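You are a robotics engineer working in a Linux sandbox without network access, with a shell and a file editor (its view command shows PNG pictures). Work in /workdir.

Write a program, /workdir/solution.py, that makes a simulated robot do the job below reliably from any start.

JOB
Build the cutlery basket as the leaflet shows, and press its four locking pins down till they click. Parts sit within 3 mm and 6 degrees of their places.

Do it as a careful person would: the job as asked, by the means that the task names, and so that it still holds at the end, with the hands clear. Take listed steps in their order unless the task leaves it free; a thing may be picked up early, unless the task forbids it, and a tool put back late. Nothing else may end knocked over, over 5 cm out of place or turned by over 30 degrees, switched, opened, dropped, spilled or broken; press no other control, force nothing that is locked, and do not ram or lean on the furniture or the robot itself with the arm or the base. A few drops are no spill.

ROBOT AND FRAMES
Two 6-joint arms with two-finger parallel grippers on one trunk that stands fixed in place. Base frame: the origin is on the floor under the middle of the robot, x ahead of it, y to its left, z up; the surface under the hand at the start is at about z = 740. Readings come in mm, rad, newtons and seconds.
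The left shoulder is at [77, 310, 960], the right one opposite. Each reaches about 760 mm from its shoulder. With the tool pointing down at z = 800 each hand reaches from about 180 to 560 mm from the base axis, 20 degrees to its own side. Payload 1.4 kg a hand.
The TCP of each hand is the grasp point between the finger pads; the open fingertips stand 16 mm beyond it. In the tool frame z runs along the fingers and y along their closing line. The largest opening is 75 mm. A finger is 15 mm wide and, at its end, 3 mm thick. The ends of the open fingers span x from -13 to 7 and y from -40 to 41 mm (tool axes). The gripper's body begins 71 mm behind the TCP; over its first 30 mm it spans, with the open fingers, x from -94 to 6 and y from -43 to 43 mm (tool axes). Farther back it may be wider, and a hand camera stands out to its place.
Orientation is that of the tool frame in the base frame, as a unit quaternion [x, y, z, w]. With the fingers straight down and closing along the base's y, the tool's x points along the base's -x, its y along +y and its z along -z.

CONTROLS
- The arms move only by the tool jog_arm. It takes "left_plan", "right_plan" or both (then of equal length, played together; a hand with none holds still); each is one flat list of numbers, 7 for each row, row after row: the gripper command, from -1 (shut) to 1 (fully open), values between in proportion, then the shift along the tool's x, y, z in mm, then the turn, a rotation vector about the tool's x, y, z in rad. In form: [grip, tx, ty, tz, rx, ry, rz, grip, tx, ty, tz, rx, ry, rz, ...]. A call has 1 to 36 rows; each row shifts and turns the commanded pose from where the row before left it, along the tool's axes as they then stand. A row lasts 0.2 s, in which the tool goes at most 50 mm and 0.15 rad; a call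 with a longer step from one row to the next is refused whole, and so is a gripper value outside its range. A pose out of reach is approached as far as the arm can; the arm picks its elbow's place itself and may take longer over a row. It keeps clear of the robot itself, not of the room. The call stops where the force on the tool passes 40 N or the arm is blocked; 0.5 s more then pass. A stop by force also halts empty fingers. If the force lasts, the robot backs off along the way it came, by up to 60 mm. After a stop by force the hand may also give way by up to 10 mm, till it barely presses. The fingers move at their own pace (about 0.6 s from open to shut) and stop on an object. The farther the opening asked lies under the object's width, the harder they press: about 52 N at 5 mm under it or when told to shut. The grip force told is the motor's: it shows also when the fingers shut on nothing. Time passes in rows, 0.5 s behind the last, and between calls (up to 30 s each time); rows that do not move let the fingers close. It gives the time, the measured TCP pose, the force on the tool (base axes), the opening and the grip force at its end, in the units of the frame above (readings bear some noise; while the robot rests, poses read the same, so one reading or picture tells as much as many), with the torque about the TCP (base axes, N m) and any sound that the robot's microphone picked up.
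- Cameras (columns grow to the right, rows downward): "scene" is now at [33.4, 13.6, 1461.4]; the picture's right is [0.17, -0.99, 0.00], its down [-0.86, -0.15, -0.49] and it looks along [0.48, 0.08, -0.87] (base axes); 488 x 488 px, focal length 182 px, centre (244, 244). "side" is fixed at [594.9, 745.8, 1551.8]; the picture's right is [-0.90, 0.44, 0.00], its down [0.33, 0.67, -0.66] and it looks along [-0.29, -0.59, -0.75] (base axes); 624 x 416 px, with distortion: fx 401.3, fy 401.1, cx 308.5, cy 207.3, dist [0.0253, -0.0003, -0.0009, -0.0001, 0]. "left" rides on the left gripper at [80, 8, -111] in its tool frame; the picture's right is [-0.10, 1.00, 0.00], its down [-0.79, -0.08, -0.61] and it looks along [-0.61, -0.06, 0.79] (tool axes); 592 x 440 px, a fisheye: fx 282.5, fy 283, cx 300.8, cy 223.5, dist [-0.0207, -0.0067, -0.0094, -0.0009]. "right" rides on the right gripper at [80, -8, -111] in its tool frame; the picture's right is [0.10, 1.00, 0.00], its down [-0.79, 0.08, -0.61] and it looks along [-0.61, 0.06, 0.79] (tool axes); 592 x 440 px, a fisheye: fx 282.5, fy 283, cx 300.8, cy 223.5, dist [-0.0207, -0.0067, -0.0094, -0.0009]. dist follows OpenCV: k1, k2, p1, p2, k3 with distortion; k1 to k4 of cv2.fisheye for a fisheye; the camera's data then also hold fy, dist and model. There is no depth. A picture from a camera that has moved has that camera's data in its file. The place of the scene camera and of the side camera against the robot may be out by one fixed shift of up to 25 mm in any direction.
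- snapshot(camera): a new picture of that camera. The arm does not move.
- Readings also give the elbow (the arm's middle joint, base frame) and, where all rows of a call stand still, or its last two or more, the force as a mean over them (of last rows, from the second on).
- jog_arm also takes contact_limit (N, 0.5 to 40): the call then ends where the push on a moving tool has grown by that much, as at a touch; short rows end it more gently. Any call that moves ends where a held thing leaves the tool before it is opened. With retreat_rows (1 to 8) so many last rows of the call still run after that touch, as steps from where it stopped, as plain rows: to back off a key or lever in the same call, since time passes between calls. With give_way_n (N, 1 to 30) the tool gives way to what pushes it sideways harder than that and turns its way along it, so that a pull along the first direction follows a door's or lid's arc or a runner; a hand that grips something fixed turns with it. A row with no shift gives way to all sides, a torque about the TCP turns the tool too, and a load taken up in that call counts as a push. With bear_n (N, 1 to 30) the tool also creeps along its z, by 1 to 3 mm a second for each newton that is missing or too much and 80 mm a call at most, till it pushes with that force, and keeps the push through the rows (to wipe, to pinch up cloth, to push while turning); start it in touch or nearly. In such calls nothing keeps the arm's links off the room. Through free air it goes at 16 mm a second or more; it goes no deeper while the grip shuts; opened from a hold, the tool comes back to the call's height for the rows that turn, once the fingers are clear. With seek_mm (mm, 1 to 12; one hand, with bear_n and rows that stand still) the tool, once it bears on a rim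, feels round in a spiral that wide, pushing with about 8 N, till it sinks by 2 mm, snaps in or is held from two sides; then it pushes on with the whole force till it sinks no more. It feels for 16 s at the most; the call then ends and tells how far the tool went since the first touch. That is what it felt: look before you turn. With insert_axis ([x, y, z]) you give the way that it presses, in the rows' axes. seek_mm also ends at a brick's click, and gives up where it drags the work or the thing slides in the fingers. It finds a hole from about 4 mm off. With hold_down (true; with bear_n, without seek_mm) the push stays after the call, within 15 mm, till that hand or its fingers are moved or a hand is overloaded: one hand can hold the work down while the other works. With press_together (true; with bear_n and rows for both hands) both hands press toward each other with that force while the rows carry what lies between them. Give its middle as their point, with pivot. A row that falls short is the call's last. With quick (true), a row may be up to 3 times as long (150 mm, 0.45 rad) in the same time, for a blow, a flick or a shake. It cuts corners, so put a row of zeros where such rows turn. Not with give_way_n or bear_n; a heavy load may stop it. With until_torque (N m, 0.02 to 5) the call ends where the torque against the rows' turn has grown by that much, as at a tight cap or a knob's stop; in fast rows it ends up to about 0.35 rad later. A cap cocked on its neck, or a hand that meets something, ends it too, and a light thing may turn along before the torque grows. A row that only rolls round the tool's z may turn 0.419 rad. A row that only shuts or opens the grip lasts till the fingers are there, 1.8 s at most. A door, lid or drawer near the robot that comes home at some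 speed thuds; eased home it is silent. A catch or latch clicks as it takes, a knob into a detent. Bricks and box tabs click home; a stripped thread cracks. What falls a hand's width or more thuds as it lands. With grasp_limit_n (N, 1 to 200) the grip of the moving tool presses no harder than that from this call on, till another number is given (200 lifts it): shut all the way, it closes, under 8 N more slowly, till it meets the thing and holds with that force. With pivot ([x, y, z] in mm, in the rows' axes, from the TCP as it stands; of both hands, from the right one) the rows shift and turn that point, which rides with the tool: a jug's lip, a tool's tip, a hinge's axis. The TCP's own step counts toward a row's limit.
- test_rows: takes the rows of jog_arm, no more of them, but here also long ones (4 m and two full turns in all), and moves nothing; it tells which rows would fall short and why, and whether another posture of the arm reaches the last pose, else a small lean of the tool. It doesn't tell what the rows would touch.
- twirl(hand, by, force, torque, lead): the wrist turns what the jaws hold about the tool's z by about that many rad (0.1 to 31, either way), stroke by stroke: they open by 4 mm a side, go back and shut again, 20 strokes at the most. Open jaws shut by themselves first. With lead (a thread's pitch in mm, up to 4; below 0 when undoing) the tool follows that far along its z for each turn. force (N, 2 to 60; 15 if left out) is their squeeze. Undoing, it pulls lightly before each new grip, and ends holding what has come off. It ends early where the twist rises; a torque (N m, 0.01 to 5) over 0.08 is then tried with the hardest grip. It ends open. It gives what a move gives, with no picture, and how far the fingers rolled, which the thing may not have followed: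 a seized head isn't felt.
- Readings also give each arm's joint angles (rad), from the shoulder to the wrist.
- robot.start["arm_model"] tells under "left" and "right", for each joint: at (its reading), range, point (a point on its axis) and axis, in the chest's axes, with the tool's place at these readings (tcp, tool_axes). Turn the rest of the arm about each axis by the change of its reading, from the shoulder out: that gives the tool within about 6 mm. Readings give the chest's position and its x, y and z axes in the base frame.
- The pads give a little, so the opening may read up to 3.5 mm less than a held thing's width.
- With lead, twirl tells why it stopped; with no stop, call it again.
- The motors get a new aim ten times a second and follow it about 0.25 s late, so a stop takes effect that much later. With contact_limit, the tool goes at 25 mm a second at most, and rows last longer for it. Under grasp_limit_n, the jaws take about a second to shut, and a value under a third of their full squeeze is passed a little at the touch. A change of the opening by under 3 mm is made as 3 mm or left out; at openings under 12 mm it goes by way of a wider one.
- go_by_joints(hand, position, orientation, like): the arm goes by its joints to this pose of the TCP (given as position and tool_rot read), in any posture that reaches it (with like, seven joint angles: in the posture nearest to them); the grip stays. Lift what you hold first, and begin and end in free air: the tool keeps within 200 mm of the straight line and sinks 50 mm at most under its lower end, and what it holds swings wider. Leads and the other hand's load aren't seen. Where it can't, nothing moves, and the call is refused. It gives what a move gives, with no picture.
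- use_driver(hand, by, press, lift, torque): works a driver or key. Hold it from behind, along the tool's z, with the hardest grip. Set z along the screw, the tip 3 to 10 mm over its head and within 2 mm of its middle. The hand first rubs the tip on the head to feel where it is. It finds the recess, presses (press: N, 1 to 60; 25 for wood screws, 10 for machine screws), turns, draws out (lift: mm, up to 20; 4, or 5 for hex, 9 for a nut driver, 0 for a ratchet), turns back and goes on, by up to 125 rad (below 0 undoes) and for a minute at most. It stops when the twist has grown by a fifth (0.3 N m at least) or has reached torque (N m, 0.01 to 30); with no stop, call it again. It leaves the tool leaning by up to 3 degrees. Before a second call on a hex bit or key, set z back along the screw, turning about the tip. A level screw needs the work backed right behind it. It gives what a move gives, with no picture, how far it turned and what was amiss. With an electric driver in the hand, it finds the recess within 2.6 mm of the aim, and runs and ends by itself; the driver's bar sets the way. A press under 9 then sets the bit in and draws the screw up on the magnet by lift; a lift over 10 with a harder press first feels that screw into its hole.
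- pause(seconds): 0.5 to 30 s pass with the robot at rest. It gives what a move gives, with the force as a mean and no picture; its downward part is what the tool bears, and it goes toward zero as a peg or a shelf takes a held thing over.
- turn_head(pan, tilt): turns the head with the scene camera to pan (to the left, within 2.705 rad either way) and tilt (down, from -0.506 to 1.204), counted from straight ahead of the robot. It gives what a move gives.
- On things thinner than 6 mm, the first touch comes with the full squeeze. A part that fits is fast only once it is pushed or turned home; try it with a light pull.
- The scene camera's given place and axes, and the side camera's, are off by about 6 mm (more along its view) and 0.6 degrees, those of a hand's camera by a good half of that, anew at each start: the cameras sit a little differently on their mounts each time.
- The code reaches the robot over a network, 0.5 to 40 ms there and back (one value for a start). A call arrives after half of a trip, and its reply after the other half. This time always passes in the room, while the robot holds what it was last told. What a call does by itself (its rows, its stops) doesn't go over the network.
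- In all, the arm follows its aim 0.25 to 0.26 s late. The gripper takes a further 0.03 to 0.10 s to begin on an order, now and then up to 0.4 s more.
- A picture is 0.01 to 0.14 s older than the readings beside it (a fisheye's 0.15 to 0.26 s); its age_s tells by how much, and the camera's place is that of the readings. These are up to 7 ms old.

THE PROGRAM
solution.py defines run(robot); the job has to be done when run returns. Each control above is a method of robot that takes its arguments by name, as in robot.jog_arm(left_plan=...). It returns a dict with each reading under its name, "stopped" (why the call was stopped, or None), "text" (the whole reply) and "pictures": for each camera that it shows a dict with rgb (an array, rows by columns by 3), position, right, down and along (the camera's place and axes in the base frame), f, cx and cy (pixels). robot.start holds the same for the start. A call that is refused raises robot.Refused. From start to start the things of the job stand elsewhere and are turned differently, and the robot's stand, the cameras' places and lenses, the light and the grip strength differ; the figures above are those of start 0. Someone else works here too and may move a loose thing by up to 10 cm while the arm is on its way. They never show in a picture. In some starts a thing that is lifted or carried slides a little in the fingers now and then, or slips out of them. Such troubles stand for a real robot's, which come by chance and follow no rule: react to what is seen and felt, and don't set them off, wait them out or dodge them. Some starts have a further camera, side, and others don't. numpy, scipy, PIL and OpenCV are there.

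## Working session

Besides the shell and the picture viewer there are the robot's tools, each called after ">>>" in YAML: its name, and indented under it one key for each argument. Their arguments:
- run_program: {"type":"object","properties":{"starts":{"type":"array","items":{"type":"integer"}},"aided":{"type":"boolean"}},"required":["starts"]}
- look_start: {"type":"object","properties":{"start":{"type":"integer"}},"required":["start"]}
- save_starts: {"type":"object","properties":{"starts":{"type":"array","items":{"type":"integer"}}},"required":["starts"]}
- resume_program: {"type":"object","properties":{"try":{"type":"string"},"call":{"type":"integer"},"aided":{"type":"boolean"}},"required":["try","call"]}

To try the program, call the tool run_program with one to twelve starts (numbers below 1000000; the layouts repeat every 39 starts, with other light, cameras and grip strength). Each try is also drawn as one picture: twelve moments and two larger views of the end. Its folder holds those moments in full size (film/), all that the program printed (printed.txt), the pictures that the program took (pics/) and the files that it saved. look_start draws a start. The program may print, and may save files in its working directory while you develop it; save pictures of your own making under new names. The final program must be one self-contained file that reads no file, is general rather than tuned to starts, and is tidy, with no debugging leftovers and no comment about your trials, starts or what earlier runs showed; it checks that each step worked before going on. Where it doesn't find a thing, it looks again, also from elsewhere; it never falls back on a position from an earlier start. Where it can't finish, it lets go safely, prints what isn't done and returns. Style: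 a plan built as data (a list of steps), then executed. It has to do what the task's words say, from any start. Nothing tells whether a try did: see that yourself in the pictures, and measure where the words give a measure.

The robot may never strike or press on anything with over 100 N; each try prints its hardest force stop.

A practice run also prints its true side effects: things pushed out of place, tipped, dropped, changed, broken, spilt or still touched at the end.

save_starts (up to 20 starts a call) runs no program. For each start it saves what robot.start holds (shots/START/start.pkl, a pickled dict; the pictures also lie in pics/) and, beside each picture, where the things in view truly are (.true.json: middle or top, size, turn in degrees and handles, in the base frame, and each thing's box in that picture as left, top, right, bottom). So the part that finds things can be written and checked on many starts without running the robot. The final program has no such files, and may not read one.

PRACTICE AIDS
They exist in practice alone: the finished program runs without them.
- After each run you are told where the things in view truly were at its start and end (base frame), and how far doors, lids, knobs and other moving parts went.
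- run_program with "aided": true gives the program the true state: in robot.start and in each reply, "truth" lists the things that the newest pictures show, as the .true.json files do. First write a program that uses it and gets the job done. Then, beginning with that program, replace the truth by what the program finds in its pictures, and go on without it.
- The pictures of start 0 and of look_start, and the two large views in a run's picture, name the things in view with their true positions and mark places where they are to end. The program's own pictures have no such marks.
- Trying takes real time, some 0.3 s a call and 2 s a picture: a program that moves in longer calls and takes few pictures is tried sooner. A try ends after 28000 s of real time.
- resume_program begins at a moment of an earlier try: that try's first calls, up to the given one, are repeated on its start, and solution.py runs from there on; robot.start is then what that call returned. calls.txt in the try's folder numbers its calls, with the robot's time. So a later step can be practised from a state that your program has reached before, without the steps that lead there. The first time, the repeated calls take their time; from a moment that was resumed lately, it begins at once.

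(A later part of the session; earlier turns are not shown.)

```bash
cd /workdir; cat src/i_work.py
```

```text
# ---------------------------------------------------------------- looking, taking and fitting

PARKED = np.array([-0.75, 0, 1.55, 1.3, 1.57, 0])
DODGES = [(0, 0), (0, 0), (1.3, 0), (-0.7, 1.1), (-0.7, -1.1), (1.1, 1.9), (-2.2, 0), (1.1, -1.9)]
SEATING_FORCE, PIN_PLAY = 6, 39
FINGERTIP = np.array([PAD_X, 0, 15.5])
PADS = at(PAD_X, 0, 6)
SLIDE_DOUBT = np.array([1.0, 0.05, 1.0, 0.002, 0.018, 0.002])
COCKED_DOUBT = np.array([2.5, 0.7, 2.5, 0.05, 0.07, 0.05])
STRAY_DOUBTS = {**dict.fromkeys((*CARRIERS, "rail"), doubts(8, 0.1, 0.0003, 0.04)),
                **dict.fromkeys(("post", "pin"), doubts(4, 4, 0.18, 0.001))}


class Worker:
    """The skills of the two arms."""

    def __init__(self, robot):
        self.robot, self.world = robot, World()
        self.right, self.left = self.arms = [Arm(robot, side, self.world) for side in ("right", "left")]
        self.errand = None

    def other(self, arm):
        return self.left if arm is self.right else self.right

    def held(self, arm):
        return [thing for thing in self.world.things if thing.hand is arm]

    def cargo(self, arm):
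        return [(thing.shape, thing.own_pose) for thing in self.held(arm)]

    def obstacles(self, arm):
        return self.world.solids([arm, *self.held(arm)])

    def travel(self, arm, joints):
        if abs(joints - arm.joints).max() > 0.06:
            arm.glide(way_to(arm, joints, self.obstacles(arm), self.cargo(arm)))

    def park(self, arm):
        self.travel(arm, PARKED)

    def slacken(self, thing, amount):
        """The held thing may have slid in the fingers."""
        self.world.loosen(thing, amount * SLIDE_DOUBT, thing.hand.tool() @ PADS)

    def look(self, arm):
        """Takes a picture and fits all that it shows, the held things last."""
        world = self.world
        view = world.view_of(arm, self.robot.snapshot(camera=arm.side)["pictures"][arm.side])
        things = [thing for thing in world.things if not thing.hand and not thing.missing]
        rails = [rail for rail in world.of("rail") if rail in things and rail.base and rail.base.kind == "rail tray"]
        for thing in [thing for thing in things if not thing.base and thing.kind in STRAY_DOUBTS] + rails:
            world.reconsider(view, thing, STRAY_DOUBTS[thing.kind], 0.62)
        world.see(view, things)
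        for thing in self.held(self.right) + self.held(self.left):
            world.reconsider(view, thing, 8 * SLIDE_DOUBT, 0.42, thing.hand.tool() @ PADS)
            world.see(view, [thing])
            if thing.kind in FINDERS and thing.fit.points > 25 and thing.fit.support < 0.35:
                self.try_cocked(view, thing)
        return view

    def try_cocked(self, view, thing):
        """A round thing that doesn't show where it should may sit askew between the pads."""
        world, pose, cov = self.world, thing.own_pose, self.world.cov.copy()

        def backing(turn):
            cocked = PADS @ turned(turn) @ inverse(PADS) @ pose
            world.regrip(thing, cocked, adjoint(inverse(cocked) @ PADS) * COCKED_DOUBT)
            return world.backing([view], [thing]) - 0.25 * norm(turn)

        turns = combos(*[np.arange(-2, 3)] * 2) @ [0.14 * np.cross(Y, pose[:3, 2]), 0.2 * Y]
        if backing(max(turns, key=backing)) > 0.4:
            world.see(view, [thing])
        else:
            thing.own_pose, world.cov = pose, cov

    def look_at(self, arm, target, distance, **wishes):
        """A picture of a place, or None if the arm can't take one."""
        joints = vantage(arm, np.array(target, float), self.obstacles(arm), self.cargo(arm), distance, **wishes)
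        if joints is None:
            return None
        self.travel(arm, joints)
        return self.look(arm)

    def watch(self, arm, target):
        """Has the other hand's camera look at the work from the side; gives that arm in a list if it can."""
        own = unit((target - arm.camera()[:3, 3]) * [1, 1, 0])
        lower = Solids([(shape, moved(pose, -drop * Z)) for shape, pose in arm.parts() for drop in (-35, 10, 60)])
        try:
            seen = self.look_at(self.other(arm), target, 230, steepness=40 * DEG, keep_off=lower,
                                wish=lambda sights: 2 * dot(sights, own) ** 2)
        except Trouble:
            seen = None
        return [self.other(arm)] if seen else []

    def expect(self, thing):
        """The last picture must have shown the thing, or what rests on it."""
        fits = [rider.fit for rider in self.world.family(thing) if not rider.lost]
        if sum(fit.points * (fit.support - 0.38) for fit in fits) < -2:
            thing.lost = True
            raise Trouble(f"the {thing.kind} isn't where it was")

    def pinches(self, arm):
        return arm.gap == 0 and max(self.errand.width - 4.5, 1.5) < arm.opening < self.errand.width + 3

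    def hover(self, arm, goal, points, slack, watchers=()):
        """Comes to rest at a pose that depends on what is seen there, keeping higher till the arm gets it right."""
        error = 6.0
        for _ in range(5):
            spare = np.clip(1.5 * (error - 1), 0, 8)
            arm.run_in(raised(goal(), spare), points)
            error = norm(arm.miss(raised(goal(), spare), points) * [1, 1, 0.4]).max()
            for eye in (arm, *watchers):
                self.look(eye)
            if error < slack and norm(arm.miss(raised(goal(), spare), points)).max() < 3 * slack:
                break

    def take(self, errand):
        arm, thing, way, tips = errand.arm, errand.thing, HANDLING[errand.thing.kind], FINGERTIP[None]

        def goal(height=22):
            """However a round thing is seen to lean between the fingers, the tool leans as planned."""
            tool = thing.pose @ errand.grip
            lean = 0 if way.flat else rotvec(tool[:3, :3].T @ planned[:3, :3])[1]
            return raised(tool @ PADS @ turned(lean * Y) @ inverse(PADS), height)

        self.errand, arm.gap = errand, errand.gap
        self.world.turn_over(thing, errand.turn)
        planned = thing.pose @ errand.grip
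        self.park(self.other(arm))
        self.travel(arm, arm.joints_for(goal(HOVER + 15))[0])
        self.world.loosen(thing, doubts(0.5, 0.2, 0.003 if way.flat else 0.025, 0.003) * (1 if thing.base else 2))
        self.look(arm)
        self.expect(thing)
        thing.misses.append(goal(0))
        self.hover(arm, goal, tips, np.clip((errand.gap - errand.width) / 7, 0.9, 1.8))
        self.expect(thing)
        arm.run_in(goal(), tips, 22)
        if norm(arm.miss(goal(0), tips)).max() > 6.5:
            raise Trouble(f"the fingers don't get round the {thing.kind}")
        arm.grip(0)
        if not self.pinches(arm):
            raise Trouble(f"the fingers have missed the {thing.kind}")
        thing.haunts = [seat_of(thing), errand.seat]
        thing.misses.pop()
        self.world.hand_over(thing, arm, np.zeros(6))
        self.centre(thing, errand.grip)
        self.lift(arm, way.lift, () if thing.haunts[0].base else (8, 16, 32))

    def centre(self, thing, grip):
        """The pads have set the thing straight between them."""
        pose, flat = thing.own_pose, HANDLING[thing.kind].flat
        axis = pose[:3, :3] @ (grip[:3, 1] if flat else Z)
        turn = np.cross(axis, Y if flat else unit(axis * [1, 0, 1]))
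        pivot = at(*apply(pose @ grip, (PAD_X, 0, 6)))
        pose = moved(pivot @ turned(turn) @ inverse(pivot) @ pose, -pivot[1, 3] * Y)
        spread = adjoint(inverse(pose) @ pivot) * [1.0, 0.3, 0.7, 0.012, 0.025, 0.012]
        self.world.regrip(thing, pose, spread * (4 if thing.kind == "basket" else 1))

    def lift(self, arm, height, reaches):
        """Goes up, and aside by one of the reaches where something overhangs."""
        shifts = np.vstack([0 * X] + [reach * spins(8)[:, :3, 0] for reach in reaches])
        heights = np.append(np.linspace(5, 35, 7), np.linspace(36, height, 6))
        steps = np.outer(heights, Z) + np.minimum(heights / 20, 1)[:, None] * shifts[:, None]
        paths, margins = arm.joints_for(moved(arm.tool(), steps))
        gaps = clearance(arm, paths, arm.opening, self.obstacles(arm), self.cargo(arm))
        costs = (np.maximum(9 - gaps, 0) ** 2).mean(1) + 0.3 * norm(shifts) + 100 * (margins.min(1) < 0.02)
        arm.glide(paths[costs.argmin()], 20)

    def carry(self, arm, thing, seat, gap):
        """Brings the held thing over a seat; gives the turn in which it will sit there."""
        way = HANDLING[thing.kind]
        turn, _ = Stances(arm, seat.pose, way.upright_turns, inverse(thing.own_pose)[None], [gap], seat.depth + HOVER,
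                          self.world.solids([*self.arms, thing])).best(0)
        if turn is None:
            raise Trouble(f"the {arm.side} arm can't reach the seat of the {thing.kind}")
        turn = way.upright_turns[turn]
        self.park(self.other(arm))
        self.travel(arm, arm.joints_for(moved(seat.pose @ turn @ inverse(thing.own_pose), (seat.depth + HOVER) * Z))[0])
        if not self.pinches(arm):
            raise Trouble(f"the {thing.kind} has slipped out")
        self.slacken(thing, 1.5)
        self.look(arm)
        if seat.base:
            self.expect(seat.base)
        return turn

    def set_down(self, arm, thing, seat, gap):
        """Puts the held basket down on the table, without much care for its place."""
        turn = self.carry(arm, thing, Seat(None, seat.pose), gap)
        arm.slide(moved(seat.pose @ turn @ self.errand.grip, -3 * Z), 8)
        landed = at(*thing.place[:2], TABLE, yaw_of(thing.pose))
        arm.grip(gap)
        self.world.put(thing, landed, doubts(5, 0.2, 0.0005, 0.03))
        thing.haunts = []
        arm.rise(HOVER + 15)
        self.look(arm)
        self.expect(thing)

    def fit_in(self, arm, thing, seat, gap):
        """Slides the held thing into a seat, trying a little to each side where it meets the rim."""
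        way, turn = HANDLING[thing.kind], self.carry(arm, thing, seat, gap)

        def goal(height, dodge=(0, 0)):
            return moved(seat.pose @ turn @ inverse(thing.own_pose), (*dodge, height))

        def points():
            return apply(thing.own_pose, way.points) if seat.catch else PADS[None, :3, 3]

        def watch():
            return self.watch(arm, apply(goal(seat.depth), points()).mean(0) + (30 if seat.proud else 10) * Z)

        def sinks(depth):
            arm.push(3, points().mean(0))
            self.slacken(thing, 0.5)
            if seat.base:
                self.world.loosen(seat.base, doubts(0.6, 0.05, 0.0003, 0.003))
            for eye in [arm] + watchers:
                self.look(eye)
            return -arm.miss(goal(seat.depth - depth), points())[:, 2].min() < 2.5

        def slides():
            arm.push(0, points().mean(0), rests=0)
            arm.slide(goal(seat.depth - 20), 10)
            return sinks(16)

        watchers = watch() if seat.proud else []
        for attempt, dodge in enumerate(DODGES):
            self.hover(arm, lambda: goal(seat.depth + 6, dodge), points(), 0.9, watchers if seat.proud else ())
            if seat.catch and not watchers and (attempt or self.world.doubt(thing, seat.base, way.points)[:2].max() > 0.7):
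                watchers = watch()
            arm.run_in(goal(seat.depth + 1, dodge), points(), 1 + seat.catch)
            if sinks(seat.catch) and (not seat.proud or slides()) or not seat.catch:
                break
            arm.rise(seat.depth + 20 + arm.miss(goal(0), points())[:, 2].max())
            self.slacken(thing, 1.5)
            for eye in watchers:
                self.look(eye)
        else:
            raise Trouble(f"the {thing.kind} won't go in")
        arm.heard = ""
        if seat.proud:
            arm.push(0, points().mean(0), rests=0)
            arm.slide(goal(seat.depth - PIN_PLAY), 10)
        if seat.catch:
            arm.push(SEATING_FORCE if seat.proud else 3, points().mean(0), rests=0)
            arm.slide(goal(-1), 10)
            arm.push(SEATING_FORCE, points().mean(0))
        arm.push(0, points().mean(0))
        thing.locked = "snap" in arm.heard
        self.let_go(arm, thing, seat, turn, gap)
        for eye in watchers + [arm]:
            self.look(eye)
        self.expect(thing)
        if not seat.catch:
            self.look_across(arm, thing)

    def let_go(self, arm, thing, seat, turn, gap):
        """A seat that has caught a thing tells its place better than the hand does."""
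        if seat.catch:
            height = seat.misfit(thing)[:, 2].mean() - seat.proud
            self.world.put(thing, moved(seat.pose @ turn, np.clip(height, -seat.proud, seat.depth) * Z), doubts(0.4, 2.5, 0.012, 0.003), seat.base)
            self.world.loosen(seat.base, doubts(1.5, 0.05, 0.0003, 0.006))
        else:
            self.world.hand_over(thing, None, doubts(3, 3, 0.1, 0.001))
        thing.haunts = []
        arm.grip(gap)
        arm.rise(HOVER)

    def look_across(self, arm, thing):
        """A look from the side tells how a loose post or pin leans."""
        self.world.loosen(thing, doubts(1, 1, 0.06, 0.001))
        if self.look_at(arm, thing.place, 210, steepness=50 * DEG, wish=lambda sights: 6 * (sights[:, :2] @ thing.pose[:2, 2]) ** 2):
            self.expect(thing)

    def deliver(self, seat):
        errand = self.errand
        (self.set_down if errand.thing.kind == "basket" else self.fit_in)(errand.arm, errand.thing, seat, errand.gap)

    def transfer(self, things, seats, limit=np.inf):
        """Takes one of the things to one of the seats; tells whether a hand can do that at a cost under the limit."""
        errand = best_errand(self.world, things, seats, limit) if things and seats else None
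        if errand:
            self.take(errand)
            self.deliver(errand.seat)
        return bool(errand)

    def press_stance(self, thing, place):
        """The arm and the tool's pose to press on a place; leaning fingers skid ahead, so they start short of it."""
        tilts = np.array([0, -12, 12, -24, 24, -36, 36]) * DEG
        grips = np.array([moved(pinch(0 * Z, tilt, FINGERTIP[2]), 6 * abs(tilt) * Z) for tilt in tilts])
        options = []
        for arm in self.arms:
            stances = Stances(arm, at(*place), spins(12), grips, 0 * tilts, HOVER, self.world.solids([*self.arms, thing]))
            for grip in range(len(grips)):
                turn, cost = stances.best(grip)
                options.append((cost + 0.4 * grip, arm, stances.poses[grip, turn or 0]))
        cost, *stance = min(options, key=lambda option: option[0])
        if cost == np.inf:
            raise Trouble(f"no hand can press on the {thing.kind}")
        return stance

    def press(self, thing, seat, end, forces):
        """Presses one end of a thing down its seat with the shut fingertips, harder and harder till it snaps."""
        spot, tip = HANDLING[thing.kind].spots[end], FINGERTIP
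        arm, pose = self.press_stance(thing, apply(thing.pose, spot))
        stance = moved(pose, -apply(thing.pose, spot))

        def goal(height):
            return moved(stance, apply(thing.pose, spot) + height * Z)

        self.park(self.other(arm))
        arm.gap = 40
        self.travel(arm, arm.joints_for(goal(HOVER))[0])
        self.world.loosen(thing, doubts(0.3, 0.5 + seat.misfit(thing)[end, 2] / 8, 0.015, 0.001))
        self.look(arm)
        thing.haunts = [seat]
        self.expect(thing)
        arm.grip(0)
        for _ in range(3):
            arm.run_in(goal(8), tip[None])
            if norm(arm.miss(goal(8), tip)) < 2:
                break
        arm.run_in(goal(2), tip[None], 5)
        arm.heard, forces, sunk, travel = "", list(forces), 0.0, max(seat.misfit(thing)[end, 2], 0)
        while forces and "snap" not in arm.heard:
            arm.push(forces[0], tip, rests=0)
            arm.slide(goal(-min(sunk + 14, travel + 2)), 4)
            *aside, depth = arm.miss(goal(0), tip)
            if np.hypot(*aside) > 15 or depth > travel + 10:
                break
            forces, sunk = forces[int(depth < sunk + 3):], max(depth, sunk)
        thing.locked |= "snap" in arm.heard
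        thing.own_pose = moved(thing.pose, -(travel if thing.locked else min(sunk, travel)) * Z)
        self.world.loosen(thing, doubts(0.3, 2 if thing.locked else 2 + travel / 4, 0.012, 0.003))
        self.world.loosen(thing.root, doubts(1, 0.05, 0.0003, 0.004))
        arm.push(0, tip, rests=0)
        arm.rise(HOVER + arm.miss(goal(0), tip)[2])
        arm.grip(40)
        self.look(arm)
        self.expect(thing)
        thing.haunts = []
```

```bash
cd /workdir; cat src/j_job.py; cat dev/log.py
```

```text
# ---------------------------------------------------------------- the job

LOOKS = {"right": [(330, -350), (500, -350), (500, -50), (350, -50)], "left": [(330, 300), (500, 300), (450, 100)]}
NEAR_EDGE, FAR_EDGE, SHIFT_REACH = (200, -650), (800, 600), 104
PIN_PROUD = 10.0
PRESS_FORCES = (9, 14, 19, 24, 30)
COST_LIMITS = (14, 20, np.inf)


def slab(top):
    """Stands for whatever may lie on the table unseen."""
    shape = Shape(DARK)
    shape.solid((0, -900, 700), (1200, 900, top))
    return shape, np.eye(4)


class Job(Worker):
    """The steps of the job.  Each does only what is still missing, so it can be tried again."""

    def __init__(self, robot):
        super().__init__(robot)
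        self.dice, self.setbacks, self.views = np.random.default_rng(0), 0, []
        self.basket = self.rail_tray = None

    def scan(self, arm, targets, distance, unseen, **wishes):
        """Pictures of places on the table; after a setback they are taken from elsewhere."""
        if len(targets):
            self.park(self.other(arm))
        self.world.fixtures += unseen
        try:
            astray = self.dice.normal(size=(len(targets), 2)) * 25 * min(self.setbacks, 2)
            views = [self.look_at(arm, (*target, TABLE + 20), distance, **wishes) for target in targets + astray]
        finally:
            del self.world.fixtures[1:]
        return [view for view in views if view]

    def survey(self):
        world = self.world
        world.forget()
        unseen = [slab(850)] + [(SHAPES["leaflet"], at(530, y, TABLE) @ turned(LEAFLET_LEAN * Y)) for y in (-200, 200)]
        for arm in self.arms:
            arm.reset_aim()
        self.views = [view for arm in self.arms for view in self.scan(arm, LOOKS[arm.side], 330, unseen)]
        for kind in GUESSES:
            thing = world.add(kind, np.eye(4), np.ones(6))
            if not discover(world, self.views, thing):
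                raise Trouble(f"the {kind} isn't found")
            if kind == "long divider":
                tray = self.add_tray("divider tray", thing, -CLIP_ROWS[1], doubts(1.5, 0.1, 0.0003, 0.01))
                for y in np.delete(CLIP_ROWS, 1):
                    world.add("long divider" if y < 0 else "short divider", tray.pose @ at(0, y, TRAY_FLOOR),
                              doubts(1.5, 0.3, 0.02, 0.01), tray)
                self.settle_rows(tray)
            if kind == "rail":
                self.rail_tray = tray = self.add_tray("rail tray", thing, 0, doubts(2, 0.1, 0.0003, 0.02))
                for x in RACK_HOLES:
                    world.add("pin", tray.pose @ at(x, PIN_RACK_Y, 8), doubts(0.7, 0.5, 0.03, 0.001), tray)
            world.study(self.views, world.things[world.things.index(thing):])
        if min(world.backing([view], world.things) for view in self.views) < 0.4 - 0.08 * self.setbacks:
            raise Trouble("the pictures of the table don't agree")
        self.basket = world.of("basket")[0]
        for _ in range(4):
            world.add("post", self.rail_tray.pose @ at(25, 50), np.ones(6)).lost = True

    def add_tray(self, kind, part, y, sigmas):
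        tray = self.world.add(kind, part.pose @ at(0, y, -TRAY_FLOOR), sigmas, part)
        part.base, tray.base = tray, None
        return tray

    def settle_rows(self, tray):
        """The divider that was found may be either of the two yellow ones."""
        options, scores = [tray.pose @ at(0, y) for y in CLIP_ROWS[1:4]], []
        for pose in options:
            self.world.put(tray, pose, doubts(3, 0.1, 0.0003, 0.015))
            scores.append(self.world.backing(self.views, self.world.family(tray)))
        self.world.put(tray, options[np.argmax(scores)], doubts(4, 0.1, 0.0003, 0.02))
        for divider in self.world.family(tray):
            self.world.loosen(divider, doubts(1.2, 0, 0.015, 0.008))

    def known(self):
        return self.world.placed(self.arms)

    def lost(self, kind):
        return [thing for thing in self.world.of(kind) if thing.lost]

    def count_posts(self):
        """Finds the posts: those in the rack, then those that lie or stand about."""
        world, tray = self.world, self.rail_tray
        views = self.scan(self.right, apply(tray.pose, [(-50, 60, 0), (70, 60, 0)])[:, :2], 250, [slab(822)])
        for seat in self.free(self.rack_seats(), "post"):
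            score, pose = try_shape(views + self.views[:4], SHAPES["post"], seat.pose, POST_DOUBT, Solids(self.known()))
            for post in self.lost("post")[:int(score > 0.48 and norm(pose[:3, 3] - seat.pose[:3, 3]) < 5)]:
                world.put(post, seat.pose, doubts(0.7, 0.3, 0.01, 0.001), tray)
                post.lost = False
        for view in views:
            world.see(view, [post for post in world.of("post") if not post.lost])
        self.search("post", tray.place[:2] + (25, 50), (215, 170), views)

    def search(self, kind, middle, reach, views):
        """Looks for the lost posts or pins round a place, and looks again where it is in doubt."""
        reach = np.add(reach, 50 * min(self.setbacks, 3))
        low, high = np.maximum(middle - reach, NEAR_EDGE), np.minimum(middle + reach, FAR_EDGE)
        targets = low + (high - low) * [(0.15, 0.28), (0.15, 0.8), (0.5, 0.8), (0.82, 0.8), (0.82, 0.28)]
        for bar, steepness in ((0.75, 90), (0.68, 65), (0.55, 90)):
            lost = self.lost(kind)
            if not lost:
                return
            for arm, own in ((self.right, targets[:, 1] < 150), (self.left, targets[:, 1] >= 150)):
                views = views + self.scan(arm, targets[own], 250, [slab(822)], steepness=steepness * DEG)
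            found = FINDERS[kind](views, low, high, self.known())[:len(lost) + 1]
            for thing, (score, pose) in zip(lost, found):
                if score > bar:
                    self.world.put(thing, pose, doubts(2, 2.5, 0.05, 0.001))
                    thing.lost, thing.haunts, thing.misses = False, [], []
            targets = np.array([pose[:2, 3] for score, pose in found if score <= bar] or [middle])
        if self.lost(kind):
            raise Trouble(f"a {kind} isn't found")

    def rack_seats(self):
        return [Seat(self.rail_tray, at(x, POST_RACK_Y, POST_RACK_HIGH + SHOULDER_AT), SPIGOT, 7) for x in RACK_HOLES]

    def stages(self, kind):
        """Places to put a post or pin down for a better grip: leaning on the rail or the pin rack, or lying in the open."""
        tray, solids = self.rail_tray, self.world.solids(self.arms)
        if kind == "post":
            leaning = [at(x, 80, 25.5) @ turned(-64 * DEG * X) for x in RACK_HOLES]
            leaning += [at(-112, y, 25.5) @ turned(-64 * DEG * Y) for y in (-62, 62)]
            lying, headings = at(z=POST_RADIUS) @ turned(90 * DEG * Y), spins(8)[:4]
        else:
            feet = [at(x, -108, 7, 90 * DEG) for x in (-50, 0, 50)] + [at(-159, PIN_RACK_Y, 7), at(159, PIN_RACK_Y, 7, np.pi)]
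            leaning = [foot @ turned(55.5 * DEG * Y) for foot in feet]
            lying, headings = at(-60, 0, PIN_RADIUS) @ turned(84.7 * DEG * Y), spins(8)
        stages = [Seat(tray, pose) for pose in leaning if all(
            norm(thing.place - (tray.pose @ pose)[:3, 3]) > 32 for thing in self.world.of(kind))]
        spots = tray.place * [1, 1, 0] + combos(np.arange(-110, 140, 12), np.arange(190, 520, 12), [TABLE])
        room = np.minimum(solids.distance(spots + 12 * Z), 90) - abs(spots[:, 1]) / 20
        return stages + [Seat(None, at(*spots[room.argmax()]) @ heading @ lying) for heading in headings if room.max() > 35]

    def seats(self, kind):
        """The basket's seats for a kind of part, those farthest from the robot first."""
        basket, top = self.basket, BASKET_HIGH + 2 * SHOULDER_AT
        return sorted({
            "long divider": [Seat(basket, at(0, y, FLOOR), BASKET_HIGH - FLOOR, 9) for y in LONG_SLOTS],
            "short divider": [Seat(basket, at(x, 0, FLOOR, np.pi / 2), BASKET_HIGH - FLOOR, 9) for x in SHORT_SLOTS],
            "post": [Seat(basket, at(*corner, BASKET_HIGH + SHOULDER_AT), SPIGOT, 7) for corner in CORNERS],
            "rail": [Seat(basket, at(z=top), SPIGOT, 7)],
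            "pin": [Seat(basket, at(*corner, top + RAIL_HIGH + HEAD_HIGH - PIN_LONG + PIN_PROUD),
                         PIN_LONG - HEAD_HIGH - PIN_PROUD - 1.5, 8, PIN_PROUD) for corner in CORNERS],
        }[kind], key=lambda seat: -seat.pose[0, 3])

    def free(self, seats, kind):
        return [seat for seat in seats if not any(map(seat.holds, self.world.of(kind)))]

    def spare(self, seats, kind):
        return [thing for thing in self.world.of(kind) if not any(seat.holds(thing) for seat in seats)]

    def fill(self, things, seats, limits):
        """Takes one of the things to a seat, or puts it down where it can be gripped better; tells whether it could."""
        kind, stages = things[0].kind, []
        for limit in limits:
            if self.transfer(things, seats[:1], limit) or self.transfer(things, seats[1:], limit):
                return True
            if kind in FINDERS and not stages:
                stages = self.stages(kind)
                for stage in stages:
                    onward = best_errand(self.world, [Thing(kind, stage.pose, None, None)], seats[:2], 18)
                    stage.toll = onward.cost / 2 if onward else np.inf
            if self.transfer(things, [stage for stage in stages if stage.toll < limit], 0.9 * limit):
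                return True
        return False

    def gather_posts(self, count, limits):
        """Stands loose posts in the rack till it holds so many, or none of them can be taken at these costs."""
        rack = self.rack_seats()
        for _ in range(6):
            loose = self.spare(rack, "post")
            if len(loose) <= 4 - count or not self.fill(loose, self.free(rack, "post"), limits):
                return

    def building_sites(self):
        """Places for the basket, the handiest first; None stands for where it is."""
        basket = self.basket
        front = min(apply(tray.pose, np.insert(combos((-1, 1), (-1, 1)) * TRAY_HALF, 2, 0, axis=1))[:, 0].min()
                    for tray in self.world.of("rail tray", "divider tray"))
        sites = np.array([at(x, y, TABLE, yaw) for x, y, yaw in combos(
            np.arange(320, 560, 15), basket.place[1] + np.arange(-75, 76, 15), np.arange(-60, 120, 15) * DEG)])
        rim = apply(sites, basket.shape.edges[np.isclose(basket.shape.edges[:, 2], 0.7), :3][::2] + 6 * Z)
        sites, rim = (each[rim[..., 0].min(1) > max(front - 10, 225)] for each in (sites, rim))
        sites = sites[self.world.solids([*self.arms, basket]).distance(rim).min(1) > 12]
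        sites = np.vstack([[basket.pose], sites[np.argsort(sites[:, 0, 3])][:250]])
        turns = wrap(np.arctan2(sites[:, 1, 0], sites[:, 0, 0]) - yaw_of(basket.pose), np.pi)
        costs = 1.0 + norm(sites[:, :3, 3] - basket.place) / 200 + abs(turns)
        costs[0] = -1.0
        for post in self.spare(self.rack_seats(), "post"):
            gaps = norm(np.maximum(abs(apply(inverse(sites), [post.place])[:, 0, :2]) - BASKET_HALF, 0))
            costs += np.maximum(110 - gaps, 0) / 12
        for kind in ("long divider", "short divider", "rail", "pin"):
            way, starts = HANDLING[kind], np.array([thing.pose for thing in self.world.of(kind)])
            picks = [way.costs + reach_costs(arm, way, starts, way.lift).max(0) for arm in self.arms]
            for seat in self.seats(kind):
                costs += np.min([(pick + reach_costs(arm, way, sites @ seat.offset, seat.depth + HOVER)).min(1)
                                 for arm, pick in zip(self.arms, picks)], 0)
        return [sites[i] if i else None for i in np.argsort(costs)[:8]]

    def bring_basket(self):
        for site in self.building_sites():
            if site is None or self.transfer([self.basket], [Seat(None, site)]):
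                return

    def install(self, kind, count):
        """Fits parts of a kind till the basket holds so many."""
        seats = self.seats(kind)
        for _ in range(5):
            free, spare = self.free(seats, kind), self.spare(seats, kind)
            if len(seats) - len(free) >= count:
                return self.settle(kind) if kind != "pin" else None
            if not self.fill(spare, free, COST_LIMITS):
                spare[self.setbacks % len(spare)].lost = True
                raise Trouble(f"no hand can take a {kind} to its seat")
        raise Trouble(f"the {kind} doesn't stay in its seat")

    def seated(self, kind):
        return [(thing, seat) for seat in self.seats(kind) for thing in self.world.of(kind) if seat.holds(thing)]

    def settle(self, kind):
        """Presses down what stands too high."""
        for thing, seat in self.seated(kind):
            for _ in range(4):
                heights = seat.misfit(thing)[:, 2]
                if heights.max() < 2.5:
                    break
                self.press(thing, seat, heights.argmax(), PRESS_FORCES[:2 + self.setbacks])
            else:
                raise Trouble(f"the {kind} doesn't go right down")

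    def lock_pins(self, count):
        """Presses pins down till so many have clicked."""
        for pin, seat in self.seated("pin")[:count]:
            if not pin.locked:
                self.press(pin, seat, 0, PRESS_FORCES)
                pin.locked |= pin.fit.used and seat.misfit(pin)[0, 2] < 1 and self.setbacks > 0
                if not pin.locked:
                    raise Trouble("a pin hasn't clicked")

    def inspect(self):
        """Looks at the finished basket from both sides."""
        for arm in self.arms:
            self.park(self.other(arm))
            self.look_at(arm, self.basket.place + 100 * Z, 280, steepness=65 * DEG)
        for kind in ("long divider", "short divider", "post", "rail", "pin"):
            if self.free(self.seats(kind), kind):
                raise Trouble(f"a {kind} is out of its seat")
            self.settle(kind)

    def withdraw(self):
        for arm in self.arms:
            self.park(arm)

    def look_round(self, thing, haunts):
        """Pictures from above and aslant of the places where a lost thing has been."""
        places = [thing.place[:2]]
        for seat in haunts:
            if min(norm(seat.pose[:2, 3] - place) for place in places) > 80:
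                places.append(seat.pose[:2, 3])
        top = max(apply(rider.pose, rider.shape.balls()[:, :3])[:, 2].max() for rider in self.world.family(thing.root))
        unseen, views = [slab(822 if thing.haunts else max(822, top + 15))], []
        for arm in sorted(self.arms, key=lambda arm: 300 * len(self.held(arm)) - arm.outward * thing.place[1]):
            for steepness in (90, 55) if len(views) < 2 else ():
                views += self.scan(arm, np.array(places), 300 if thing.root.kind in CARRIERS else 250, unseen, steepness=steepness * DEG)
        if not views:
            raise Trouble(f"no camera can look for the {thing.kind}")
        return views

    def find_again(self, thing):
        """Looks for a lost thing where it has been, and then round about."""
        world, root, haunts = self.world, thing.root, thing.haunts or [seat_of(thing)]
        views = self.look_round(thing, haunts)
        if root is not thing and world.backing(views, [root]) < 0.45:
            sweep(world, views, root, seat_of(root), SHIFT_REACH)
        reaches = (0,) if thing.kind in FINDERS else (0, SHIFT_REACH)
        if any(sweep(world, views, thing, seat, reach) for reach in reaches for seat in haunts):
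            thing.lost, thing.haunts = False, []
        elif thing.kind in FINDERS:
            places = np.array([thing.place[:2]] + [seat.pose[:2, 3] for seat in haunts])
            self.search(thing.kind, places.mean(0), np.ptp(places, axis=0) / 2 + SHIFT_REACH + 20, views)
        else:
            raise Trouble(f"the {thing.kind} is lost")
        for view in views:
            world.see(view, world.family(thing.root))

    def recover(self):
        """Frees the arms, finds what is lost, and fits or puts back what a hand still holds."""
        for arm in self.arms:
            for thing in self.held(arm):
                if not self.pinches(arm):
                    self.world.hand_over(thing, None, np.zeros(6))
                    thing.lost = True
            if not self.held(arm):
                arm.grip(max(arm.gap, 32))
            if clearance(arm, arm.joints, arm.gap, self.world.solids(self.arms + self.held(arm)), self.cargo(arm)) < 12:
                arm.rise(40)
            arm.reset_aim()
        if self.setbacks > 1:
            self.world.mistrust()
        for thing in self.world.things:
            if thing.lost:
                self.find_again(thing)
        if self.errand and self.errand.thing.hand:
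            self.deliver(self.errand.seat if self.setbacks < 3 else self.errand.thing.haunts[0])

    def attempt(self, step, *arguments):
        """Tries a step till it has worked; tells whether it has."""
        for self.setbacks in range(7):
            try:
                self.world.daring = min(self.setbacks, 3)
                if self.setbacks:
                    self.recover()
                step(self, *arguments)
                return True
            except (Trouble, self.robot.Refused) as trouble:
                print(f"Setback: {trouble}")
        return False

    def give_up(self):
        """Lowers what a hand still holds till it rests, lets go and withdraws."""
        for arm in self.arms:
            for thing in self.held(arm):
                for _ in range(60):
                    goal = moved(arm.tool(), -8 * Z)
                    arm.slide(goal)
                    if norm(arm.miss(goal, FINGERTIP)) > 5:
                        break
                self.world.hand_over(thing, None, np.zeros(6))
                arm.grip(40)
                arm.rise(50)
        self.withdraw()


PARTS = (("long divider", 2), ("short divider", 3), ("post", 4), ("rail", 1), ("pin", 4))
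PLAN = [
    ("find the basket, the trays and their parts", Job.survey),
    ("find the posts", Job.count_posts),
    *((f"rack post {count} if it is easy to take", Job.gather_posts, count, COST_LIMITS[:2]) for count in range(1, 5)),
    ("bring the basket within reach", Job.bring_basket),
    *((f"rack post {count}", Job.gather_posts, count, COST_LIMITS) for count in range(1, 5)),
    *((f"fit {kind} {count} of {total}", Job.install, kind, count) for kind, total in PARTS for count in range(1, total + 1)),
    *((f"press pin {count} of 4 till it clicks", Job.lock_pins, count) for count in range(1, 5)),
    ("check the basket", Job.inspect),
    ("take the hands away", Job.withdraw),
]


def run(robot):
    job = Job(robot)
    for done, (_, *step) in enumerate(PLAN):
        if not job.attempt(*step):
            print("Not done: " + "; ".join(text for text, *_ in PLAN[done:]))
            job.attempt(Job.give_up)
            return
    print("The basket is built and its four pins are locked.")


# ---- dev logging
import pickle,time,traceback,sys
np.set_printoptions(precision=1,suppress=True,linewidth=220)
_F=open('log.txt','w',buffering=1); _S={'t':0,'n':0,'call':0}
def log(*a): print(f"[{_S['t']:.0f}|{_S['call']}]",*a,file=_F)
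def _draw(view,w,gamma=.7):
    im=(255*(np.clip(view.rgb[...,::-1],0,255)/255)**gamma).astype('u1').copy()
    for t in w.things:
        if t.fit is None or not t.fit.points or t.lost: continue
        px=view.outline(t.shape,t.pose,w.solids([t,view.hand]),view.free)[0]
        col=(0,255,0) if t.fit.used else (255,0,255)
        for p in px: im[int(p[1]+.5),int(p[0]+.5)]=col
    return im
def _wrap(cls,name,after=None,before=None):
    f=getattr(cls,name)
    def g(s,*a,**k):
        if before: before(s,*a,**k)
        r=f(s,*a,**k)
        if after: after(s,r,*a,**k)
        return r
    setattr(cls,name,g)
class Spy:
    def __init__(s,r): s.r=r; s.start=r.start; s.Refused=r.Refused
    def __getattr__(s,n):
        def f(**k):
            _S['call']+=1
            r=getattr(s.r,n)(**k); _S['t']=r.get('t',_S['t']); _S['truth']=r.get('truth',_S.get('truth'))
            if n!='snapshot':
                for l in r['text'].split('\n'):
                    if l.strip() and not l.startswith(('t:','left_','right_','chest','head pan','left joints allow','right joints allow')) and (l not in _S.setdefault('seen',set()) or 'heard' in l or 'stopped' in l):
                        _S['seen'].add(l); log('  TEXT',l[:200])
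            else:
                for t in r.get('truth') or []:
                    o=_S.setdefault('tr',{}).setdefault(t['name'],[]); c=np.array(t['centre'])
                    if ('tray' in t['name'] or 'basket' in t['name']) and o and norm(o[-1]-c)>2.5: log('  TRUEMOVE',t['name'],o[-1],c)
                    if not o or norm(o[-1]-c)>2.5: o.append(c)
            return r
        return f
def _tag(t): return t.kind.split()[0][:2]+('T' if 'tray' in t.kind else '')
def _look(s,v,arm):
    _S['n']+=1; cv2.imwrite(f"v{_S['n']:03d}.jpg",_draw(v,s.world),[1,88])
    log(f"  v{_S['n']} {arm.side[0]}",' '.join(f"{_tag(t)}{'*' if t.hand else ''}:{t.fit.points}/{t.fit.support:.2f}{'' if t.fit.used else '!'}"+(f"({norm(t.fit.step[:3]):.1f})" if t.fit.used and norm(t.fit.step[:3])>1 else '') for t in s.world.things if t.fit and (t is _S.get('thing') or t.fit.points>20 and (t.kind=='basket' or not t.fit.used or norm(t.fit.step[:3])>1.5))),_S.get('focus',str)())
_wrap(Worker,'look',_look)
def _run(A,r,goal,points,beyond=0):
    m=A.miss(raised(goal,-beyond),points); log('  run',beyond,m[0],m[-1] if len(m)>1 else '')
_wrap(Arm,'run_in',_run)
_wrap(Arm,'push',lambda A,r,f,p,**k: log('  push',f,apply(A.tool(),p),'F',np.array(A.reply[A.side+'_contact_force'])))
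_wrap(Arm,'grip',lambda A,r,g: log('  grip',g,round(A.opening,1)))
def _true(s,t):
    tr=_S.get('truth') or []; ref=s.basket if norm(t.place-s.basket.place)<230 and t is not s.basket else s.rail_tray
    b=[x for x in tr if x['name'].endswith(ref.kind)]; c=[x for x in tr if x['name'].endswith(t.kind)]
    if not b or not c: return ''
    mid={'post':0,'pin':49,'rail':7,'basket':35}.get(t.kind,38); est=apply(t.pose,mid*Z)-apply(ref.pose,(35 if ref is s.basket else 22)*Z)
    c=min(c,key=lambda x:norm(np.array(x['centre'])-b[0]['centre']-est))
    return f"t-e {np.array(c['centre'])-b[0]['centre']-est} tilt {c['tilt']}"
def _take(s,e):
    T=e.thing.pose@e.turn@e.grip; log('TAKE',e.thing.kind,e.arm.side,f'cost {e.cost:.1f} at',e.thing.place,'tool z',T[:3,2].round(2).tolist(),'phi',round(np.degrees(np.arctan2(-e.grip[0,2],-e.grip[2,2]))),'grip',e.grip[:3,3],e.gap,'q',e.arm.joints_for(T)[0])
    _S['thing']=e.thing; _S['focus']=lambda:_true(s,e.thing)
_wrap(Worker,'take',None,_take)
def _focus(s,t,seat):
    def focus():
        p=seat.misfit(t)
        return f"rel {p[0]}{p[-1] if len(p)>1 else ''} sd {s.world.doubt(t,seat.base,HANDLING[t.kind].points)} {('in '+str(t.own_pose[:3,3])) if t.hand else ''} {_true(s,t)}" if abs(p[:,:2]).max()<30 else ''
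    _S['thing']=t; _S['focus']=focus
def _fit(s,arm,t,seat,gap):
    log('FIT',t.kind,'seat',seat.pose[:3,3],seat.base and seat.base.kind); _focus(s,t,seat)
_wrap(Worker,'fit_in',None,_fit)
def _press(s,t,seat,end,f):
    log('PRESS',t.kind,t.place,round(seat.misfit(t)[end,2],1)); _focus(s,t,seat)
_wrap(Worker,'press_stance',lambda s,r,*a: log('  stance',r[0].side,r[1][:3,2].round(2).tolist()))
_wrap(Worker,'press',None,_press)
_wrap(Job,'find_again',lambda s,r,t: log('FOUND',t.kind,t.place),lambda s,t: log('SEEK',t.kind,t.place))
_wrap(Job,'search',lambda s,r,k,*a: log('POSTS',[(p.place.round().tolist(),round(np.degrees(np.arccos(abs(p.pose[2,2]))))) for p in s.world.of(k)]))
def _logged(name,show):
    f=globals()[name]
    def g(*a,**k):
        r=f(*a,**k); show(r,*a); return r
    globals()[name]=g
for _k,_n in (('post','find_posts'),('pin','find_pins')):
    _logged(_n,lambda r,*a: log('  loose',[(round(float(x),2),p[:3,3].round().tolist()) for x,p in r[:5]])); FINDERS[_k]=globals()[_n]
_logged('sweep',lambda r,w,v,t,seat,reach: log('  sweep',t.kind,reach,r,t.place,round(w.backing(v,[t]),2)))
_wrap(World,'reconsider',lambda w,r,v,t,*a: log('  RECON',t.kind,t.place-_S['was']) if norm(t.place-_S['was'])>2 else 0,lambda w,v,t,*a: _S.update(was=t.place.copy()))
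_logged('discover',lambda r,w,v,t: log('  discover',t.kind,r,t.place))
_try=try_shape
def try_shape(views,shape,guess,sig,others):
    r=_try(views,shape,guess,sig,others)
    if sys._getframe(1).f_code.co_name=='count_posts': log('  rack',round(r[0],2),r[1][:3,3]-guess[:3,3])
    return r
_print=print
def print(*a,**k):
    if not k: log('PRINT',*a)
    _print(*a,**k)
_run_plan=run
def run(robot):
    t0=time.time()
    try: _run_plan(Spy(robot))
    except Exception as e:
        log(traceback.format_exc()); print(repr(e))
    print(_S['t'],_S['n'],round(time.time()-t0))
class _Pk(pickle.Pickler):
    def persistent_id(s,o):
        if isinstance(o,type) and globals().get(o.__name__) is o: return 'c:'+o.__name__
        if type(o) in (Spy,View): return 'n:'
        if type(o) is dict and 'pictures' in o: return 'n:'
        if type(o) is Shape:
            for k,v in SHAPES.items():
                if o is v: return 's:'+k
def _dump(s):
    try:
        _S['dumps']=_S.get('dumps',0)+1; _Pk(open(f"job{_S['call']}.pkl",'wb')).dump(s)
    except Exception as e: log('nodump',repr(e))
_wrap(Job,'recover',None,_dump)
```

```bash
cd /workdir; cat dev/sub.py; cat dev/build.sh; cat dev/rp2.py; cat dev/unp.py; cat dev/drop.py dev/drop1.py; ls runs | tail -14; du -sh runs; df -h . | tail -1
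```

```text
def sub(p,*pairs):
    p='/workdir/'+p; s=open(p).read()
    for a,b in zip(pairs[::2],pairs[1::2]):
        assert s.count(a)==1,(p,a,s.count(a))
        s=s.replace(a,b)
    open(p,'w').write(s)
#!/bin/bash
cd /workdir; cat src/[a-z]_*.py > dev/sol.py; cp dev/sol.py solution.py; for f in "$@"; do cat $f >> solution.py; done
"""Views that followed a pickled job."""
from ds import *
from unp import unp
def after(d,call,count,drop=True,opening=32):
    J=unp(f'/workdir/runs/{d}/job{call}.pkl'); w=J.world; V=[]; w.daring=0
    thing=J.errand.thing
    if drop and thing.hand: w.hand_over(thing,None,np.zeros(6)); thing.lost=True
    fs=sorted((int(f.split('/')[-1].split('_')[0]),f) for f in glob.glob(f'/workdir/runs/{d}/pics/*.png') if 'left' in f or 'right' in f)
    names={int(l.split()[0]):l.split()[-1] for l in open(f'/workdir/runs/{d}/calls.txt') if l.strip() and l.split()[0].isdigit()}
    for n,(_,f) in zip([n for n in names if names[n]=='snapshot'],[x for x in fs if x[0]]):
        if n>call and len(V)<count:
            p=json.load(open(f[:-3]+'json')); p['rgb']=cv2.imread(f)[...,::-1]; arm=J.left if 'left' in f else J.right; arm.opening=opening
            class R:
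                def snapshot(s,camera): return {'pictures':{camera:p}}
            J.robot=R(); V.append(J.look(arm)); V[-1].n=n
    return J,thing,V
def show(view,shape,pose,others=None,scale=1,col=(0,0,255)):
    im=cv2.resize((255*(np.clip(view.rgb[...,::-1],0,255)/255)**.8).astype('u1'),None,fx=scale,fy=scale,interpolation=cv2.INTER_CUBIC)
    if pose is not None:
        for p in view.outline(shape,pose,others or Solids([]),view.free)[0]:
            x,y=int((p[0]+.5)*scale),int((p[1]+.5)*scale); im[y-1:y+1,x-1:x+1]=col
    return im
import pickle,sol
class U(pickle.Unpickler):
    def persistent_load(s,p): return getattr(sol,p[2:]) if p[0]=='c' else sol.SHAPES[p[2:]] if p[0]=='s' else None
def unp(f): return U(open(f,'rb')).load()


# ---- dev: lets go of a part on the way
_D={'armed':False,'n':0,'done':False}
def _seed(J): return np.random.default_rng(int(abs(J.robot.start['left_position'][0])*100)+int(abs(J.robot.start['right_position'][1])*10))
_carry=Worker.carry
def carry(s,arm,thing,seat,gap):
    if DROP_KIND(thing.kind) and not _D['done']:
        rng=_seed(s); which=rng.integers(DROP_COUNT); share=rng.uniform(.15,.9)
        if _D['n']==which:
            _D['done']=True; play=arm.play
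            def cut(aims,rests=1):
                arm.play=play; del arm.play
                aims=np.array(aims); p=forward(arm.side,aims)[:,:3,3]; d=np.cumsum([0,*norm(np.diff(p,axis=0))]); k=max(1,int(np.searchsorted(d,share*d[-1])))
                spy=s.robot; jog=spy.r.jog_arm
                class R:
                    def __getattr__(_,n): return getattr(real,n)
                    def jog_arm(_,**kw):
                        rows=np.reshape(kw[arm.side+'_plan'],(-1,7)); rows[-3:,0]=2*(s.errand.width+9)/75-1
                        return real.jog_arm(**{arm.side+'_plan':rows.ravel().tolist()})
                real=spy.r; spy.r=R()
                try: arm.play(aims[:k+2][-35:] if k<33 else aims[:k+2],0)
                finally: spy.r=real
                log('DROP',thing.kind,_D['n'],round(share,2),thing.place); arm.adopt(arm.joints); arm.gap=s.errand.width+9
                raise Trouble('dropped for the test')
            s.park(s.other(arm)); arm.play=cut
        _D['n']+=1
    return _carry(s,arm,thing,seat,gap)
Worker.carry=carry
DROP_KIND=lambda k:'divider' in k
DROP_COUNT=5
PLAN[:]=[p for p in PLAN if p[1] in (Job.survey,Job.bring_basket) or 'divider' in p[0]]
def find_again(s,thing):
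    if 'divider' not in thing.kind: return _fa(s,thing)
    arm=s.errand.arm; p=thing.place[:2][None]
    s.scan(arm,p,300,[slab(850)])
    for az in (0,120,240):
        w=rot(Z*az*DEG)@X
        s.scan(arm,p,300,[slab(850)],steepness=55*DEG,wish=lambda sights:-3*sights@w)
    log('TRUTH',[t for t in _S.get('truth') or [] if t['name']==thing.kind]); raise SystemError('end')
_fa=Job.find_again; Job.find_again=find_again
020_start76
020_start9
021_start40
021_start41
021_start42
021_start45
021_start46
021_start47
021_start49
021_start50
021_start52
021_start55
021_start56
021_start57
5.7G	runs
/dev/vda        252G  7.5G   74G  10% /
```

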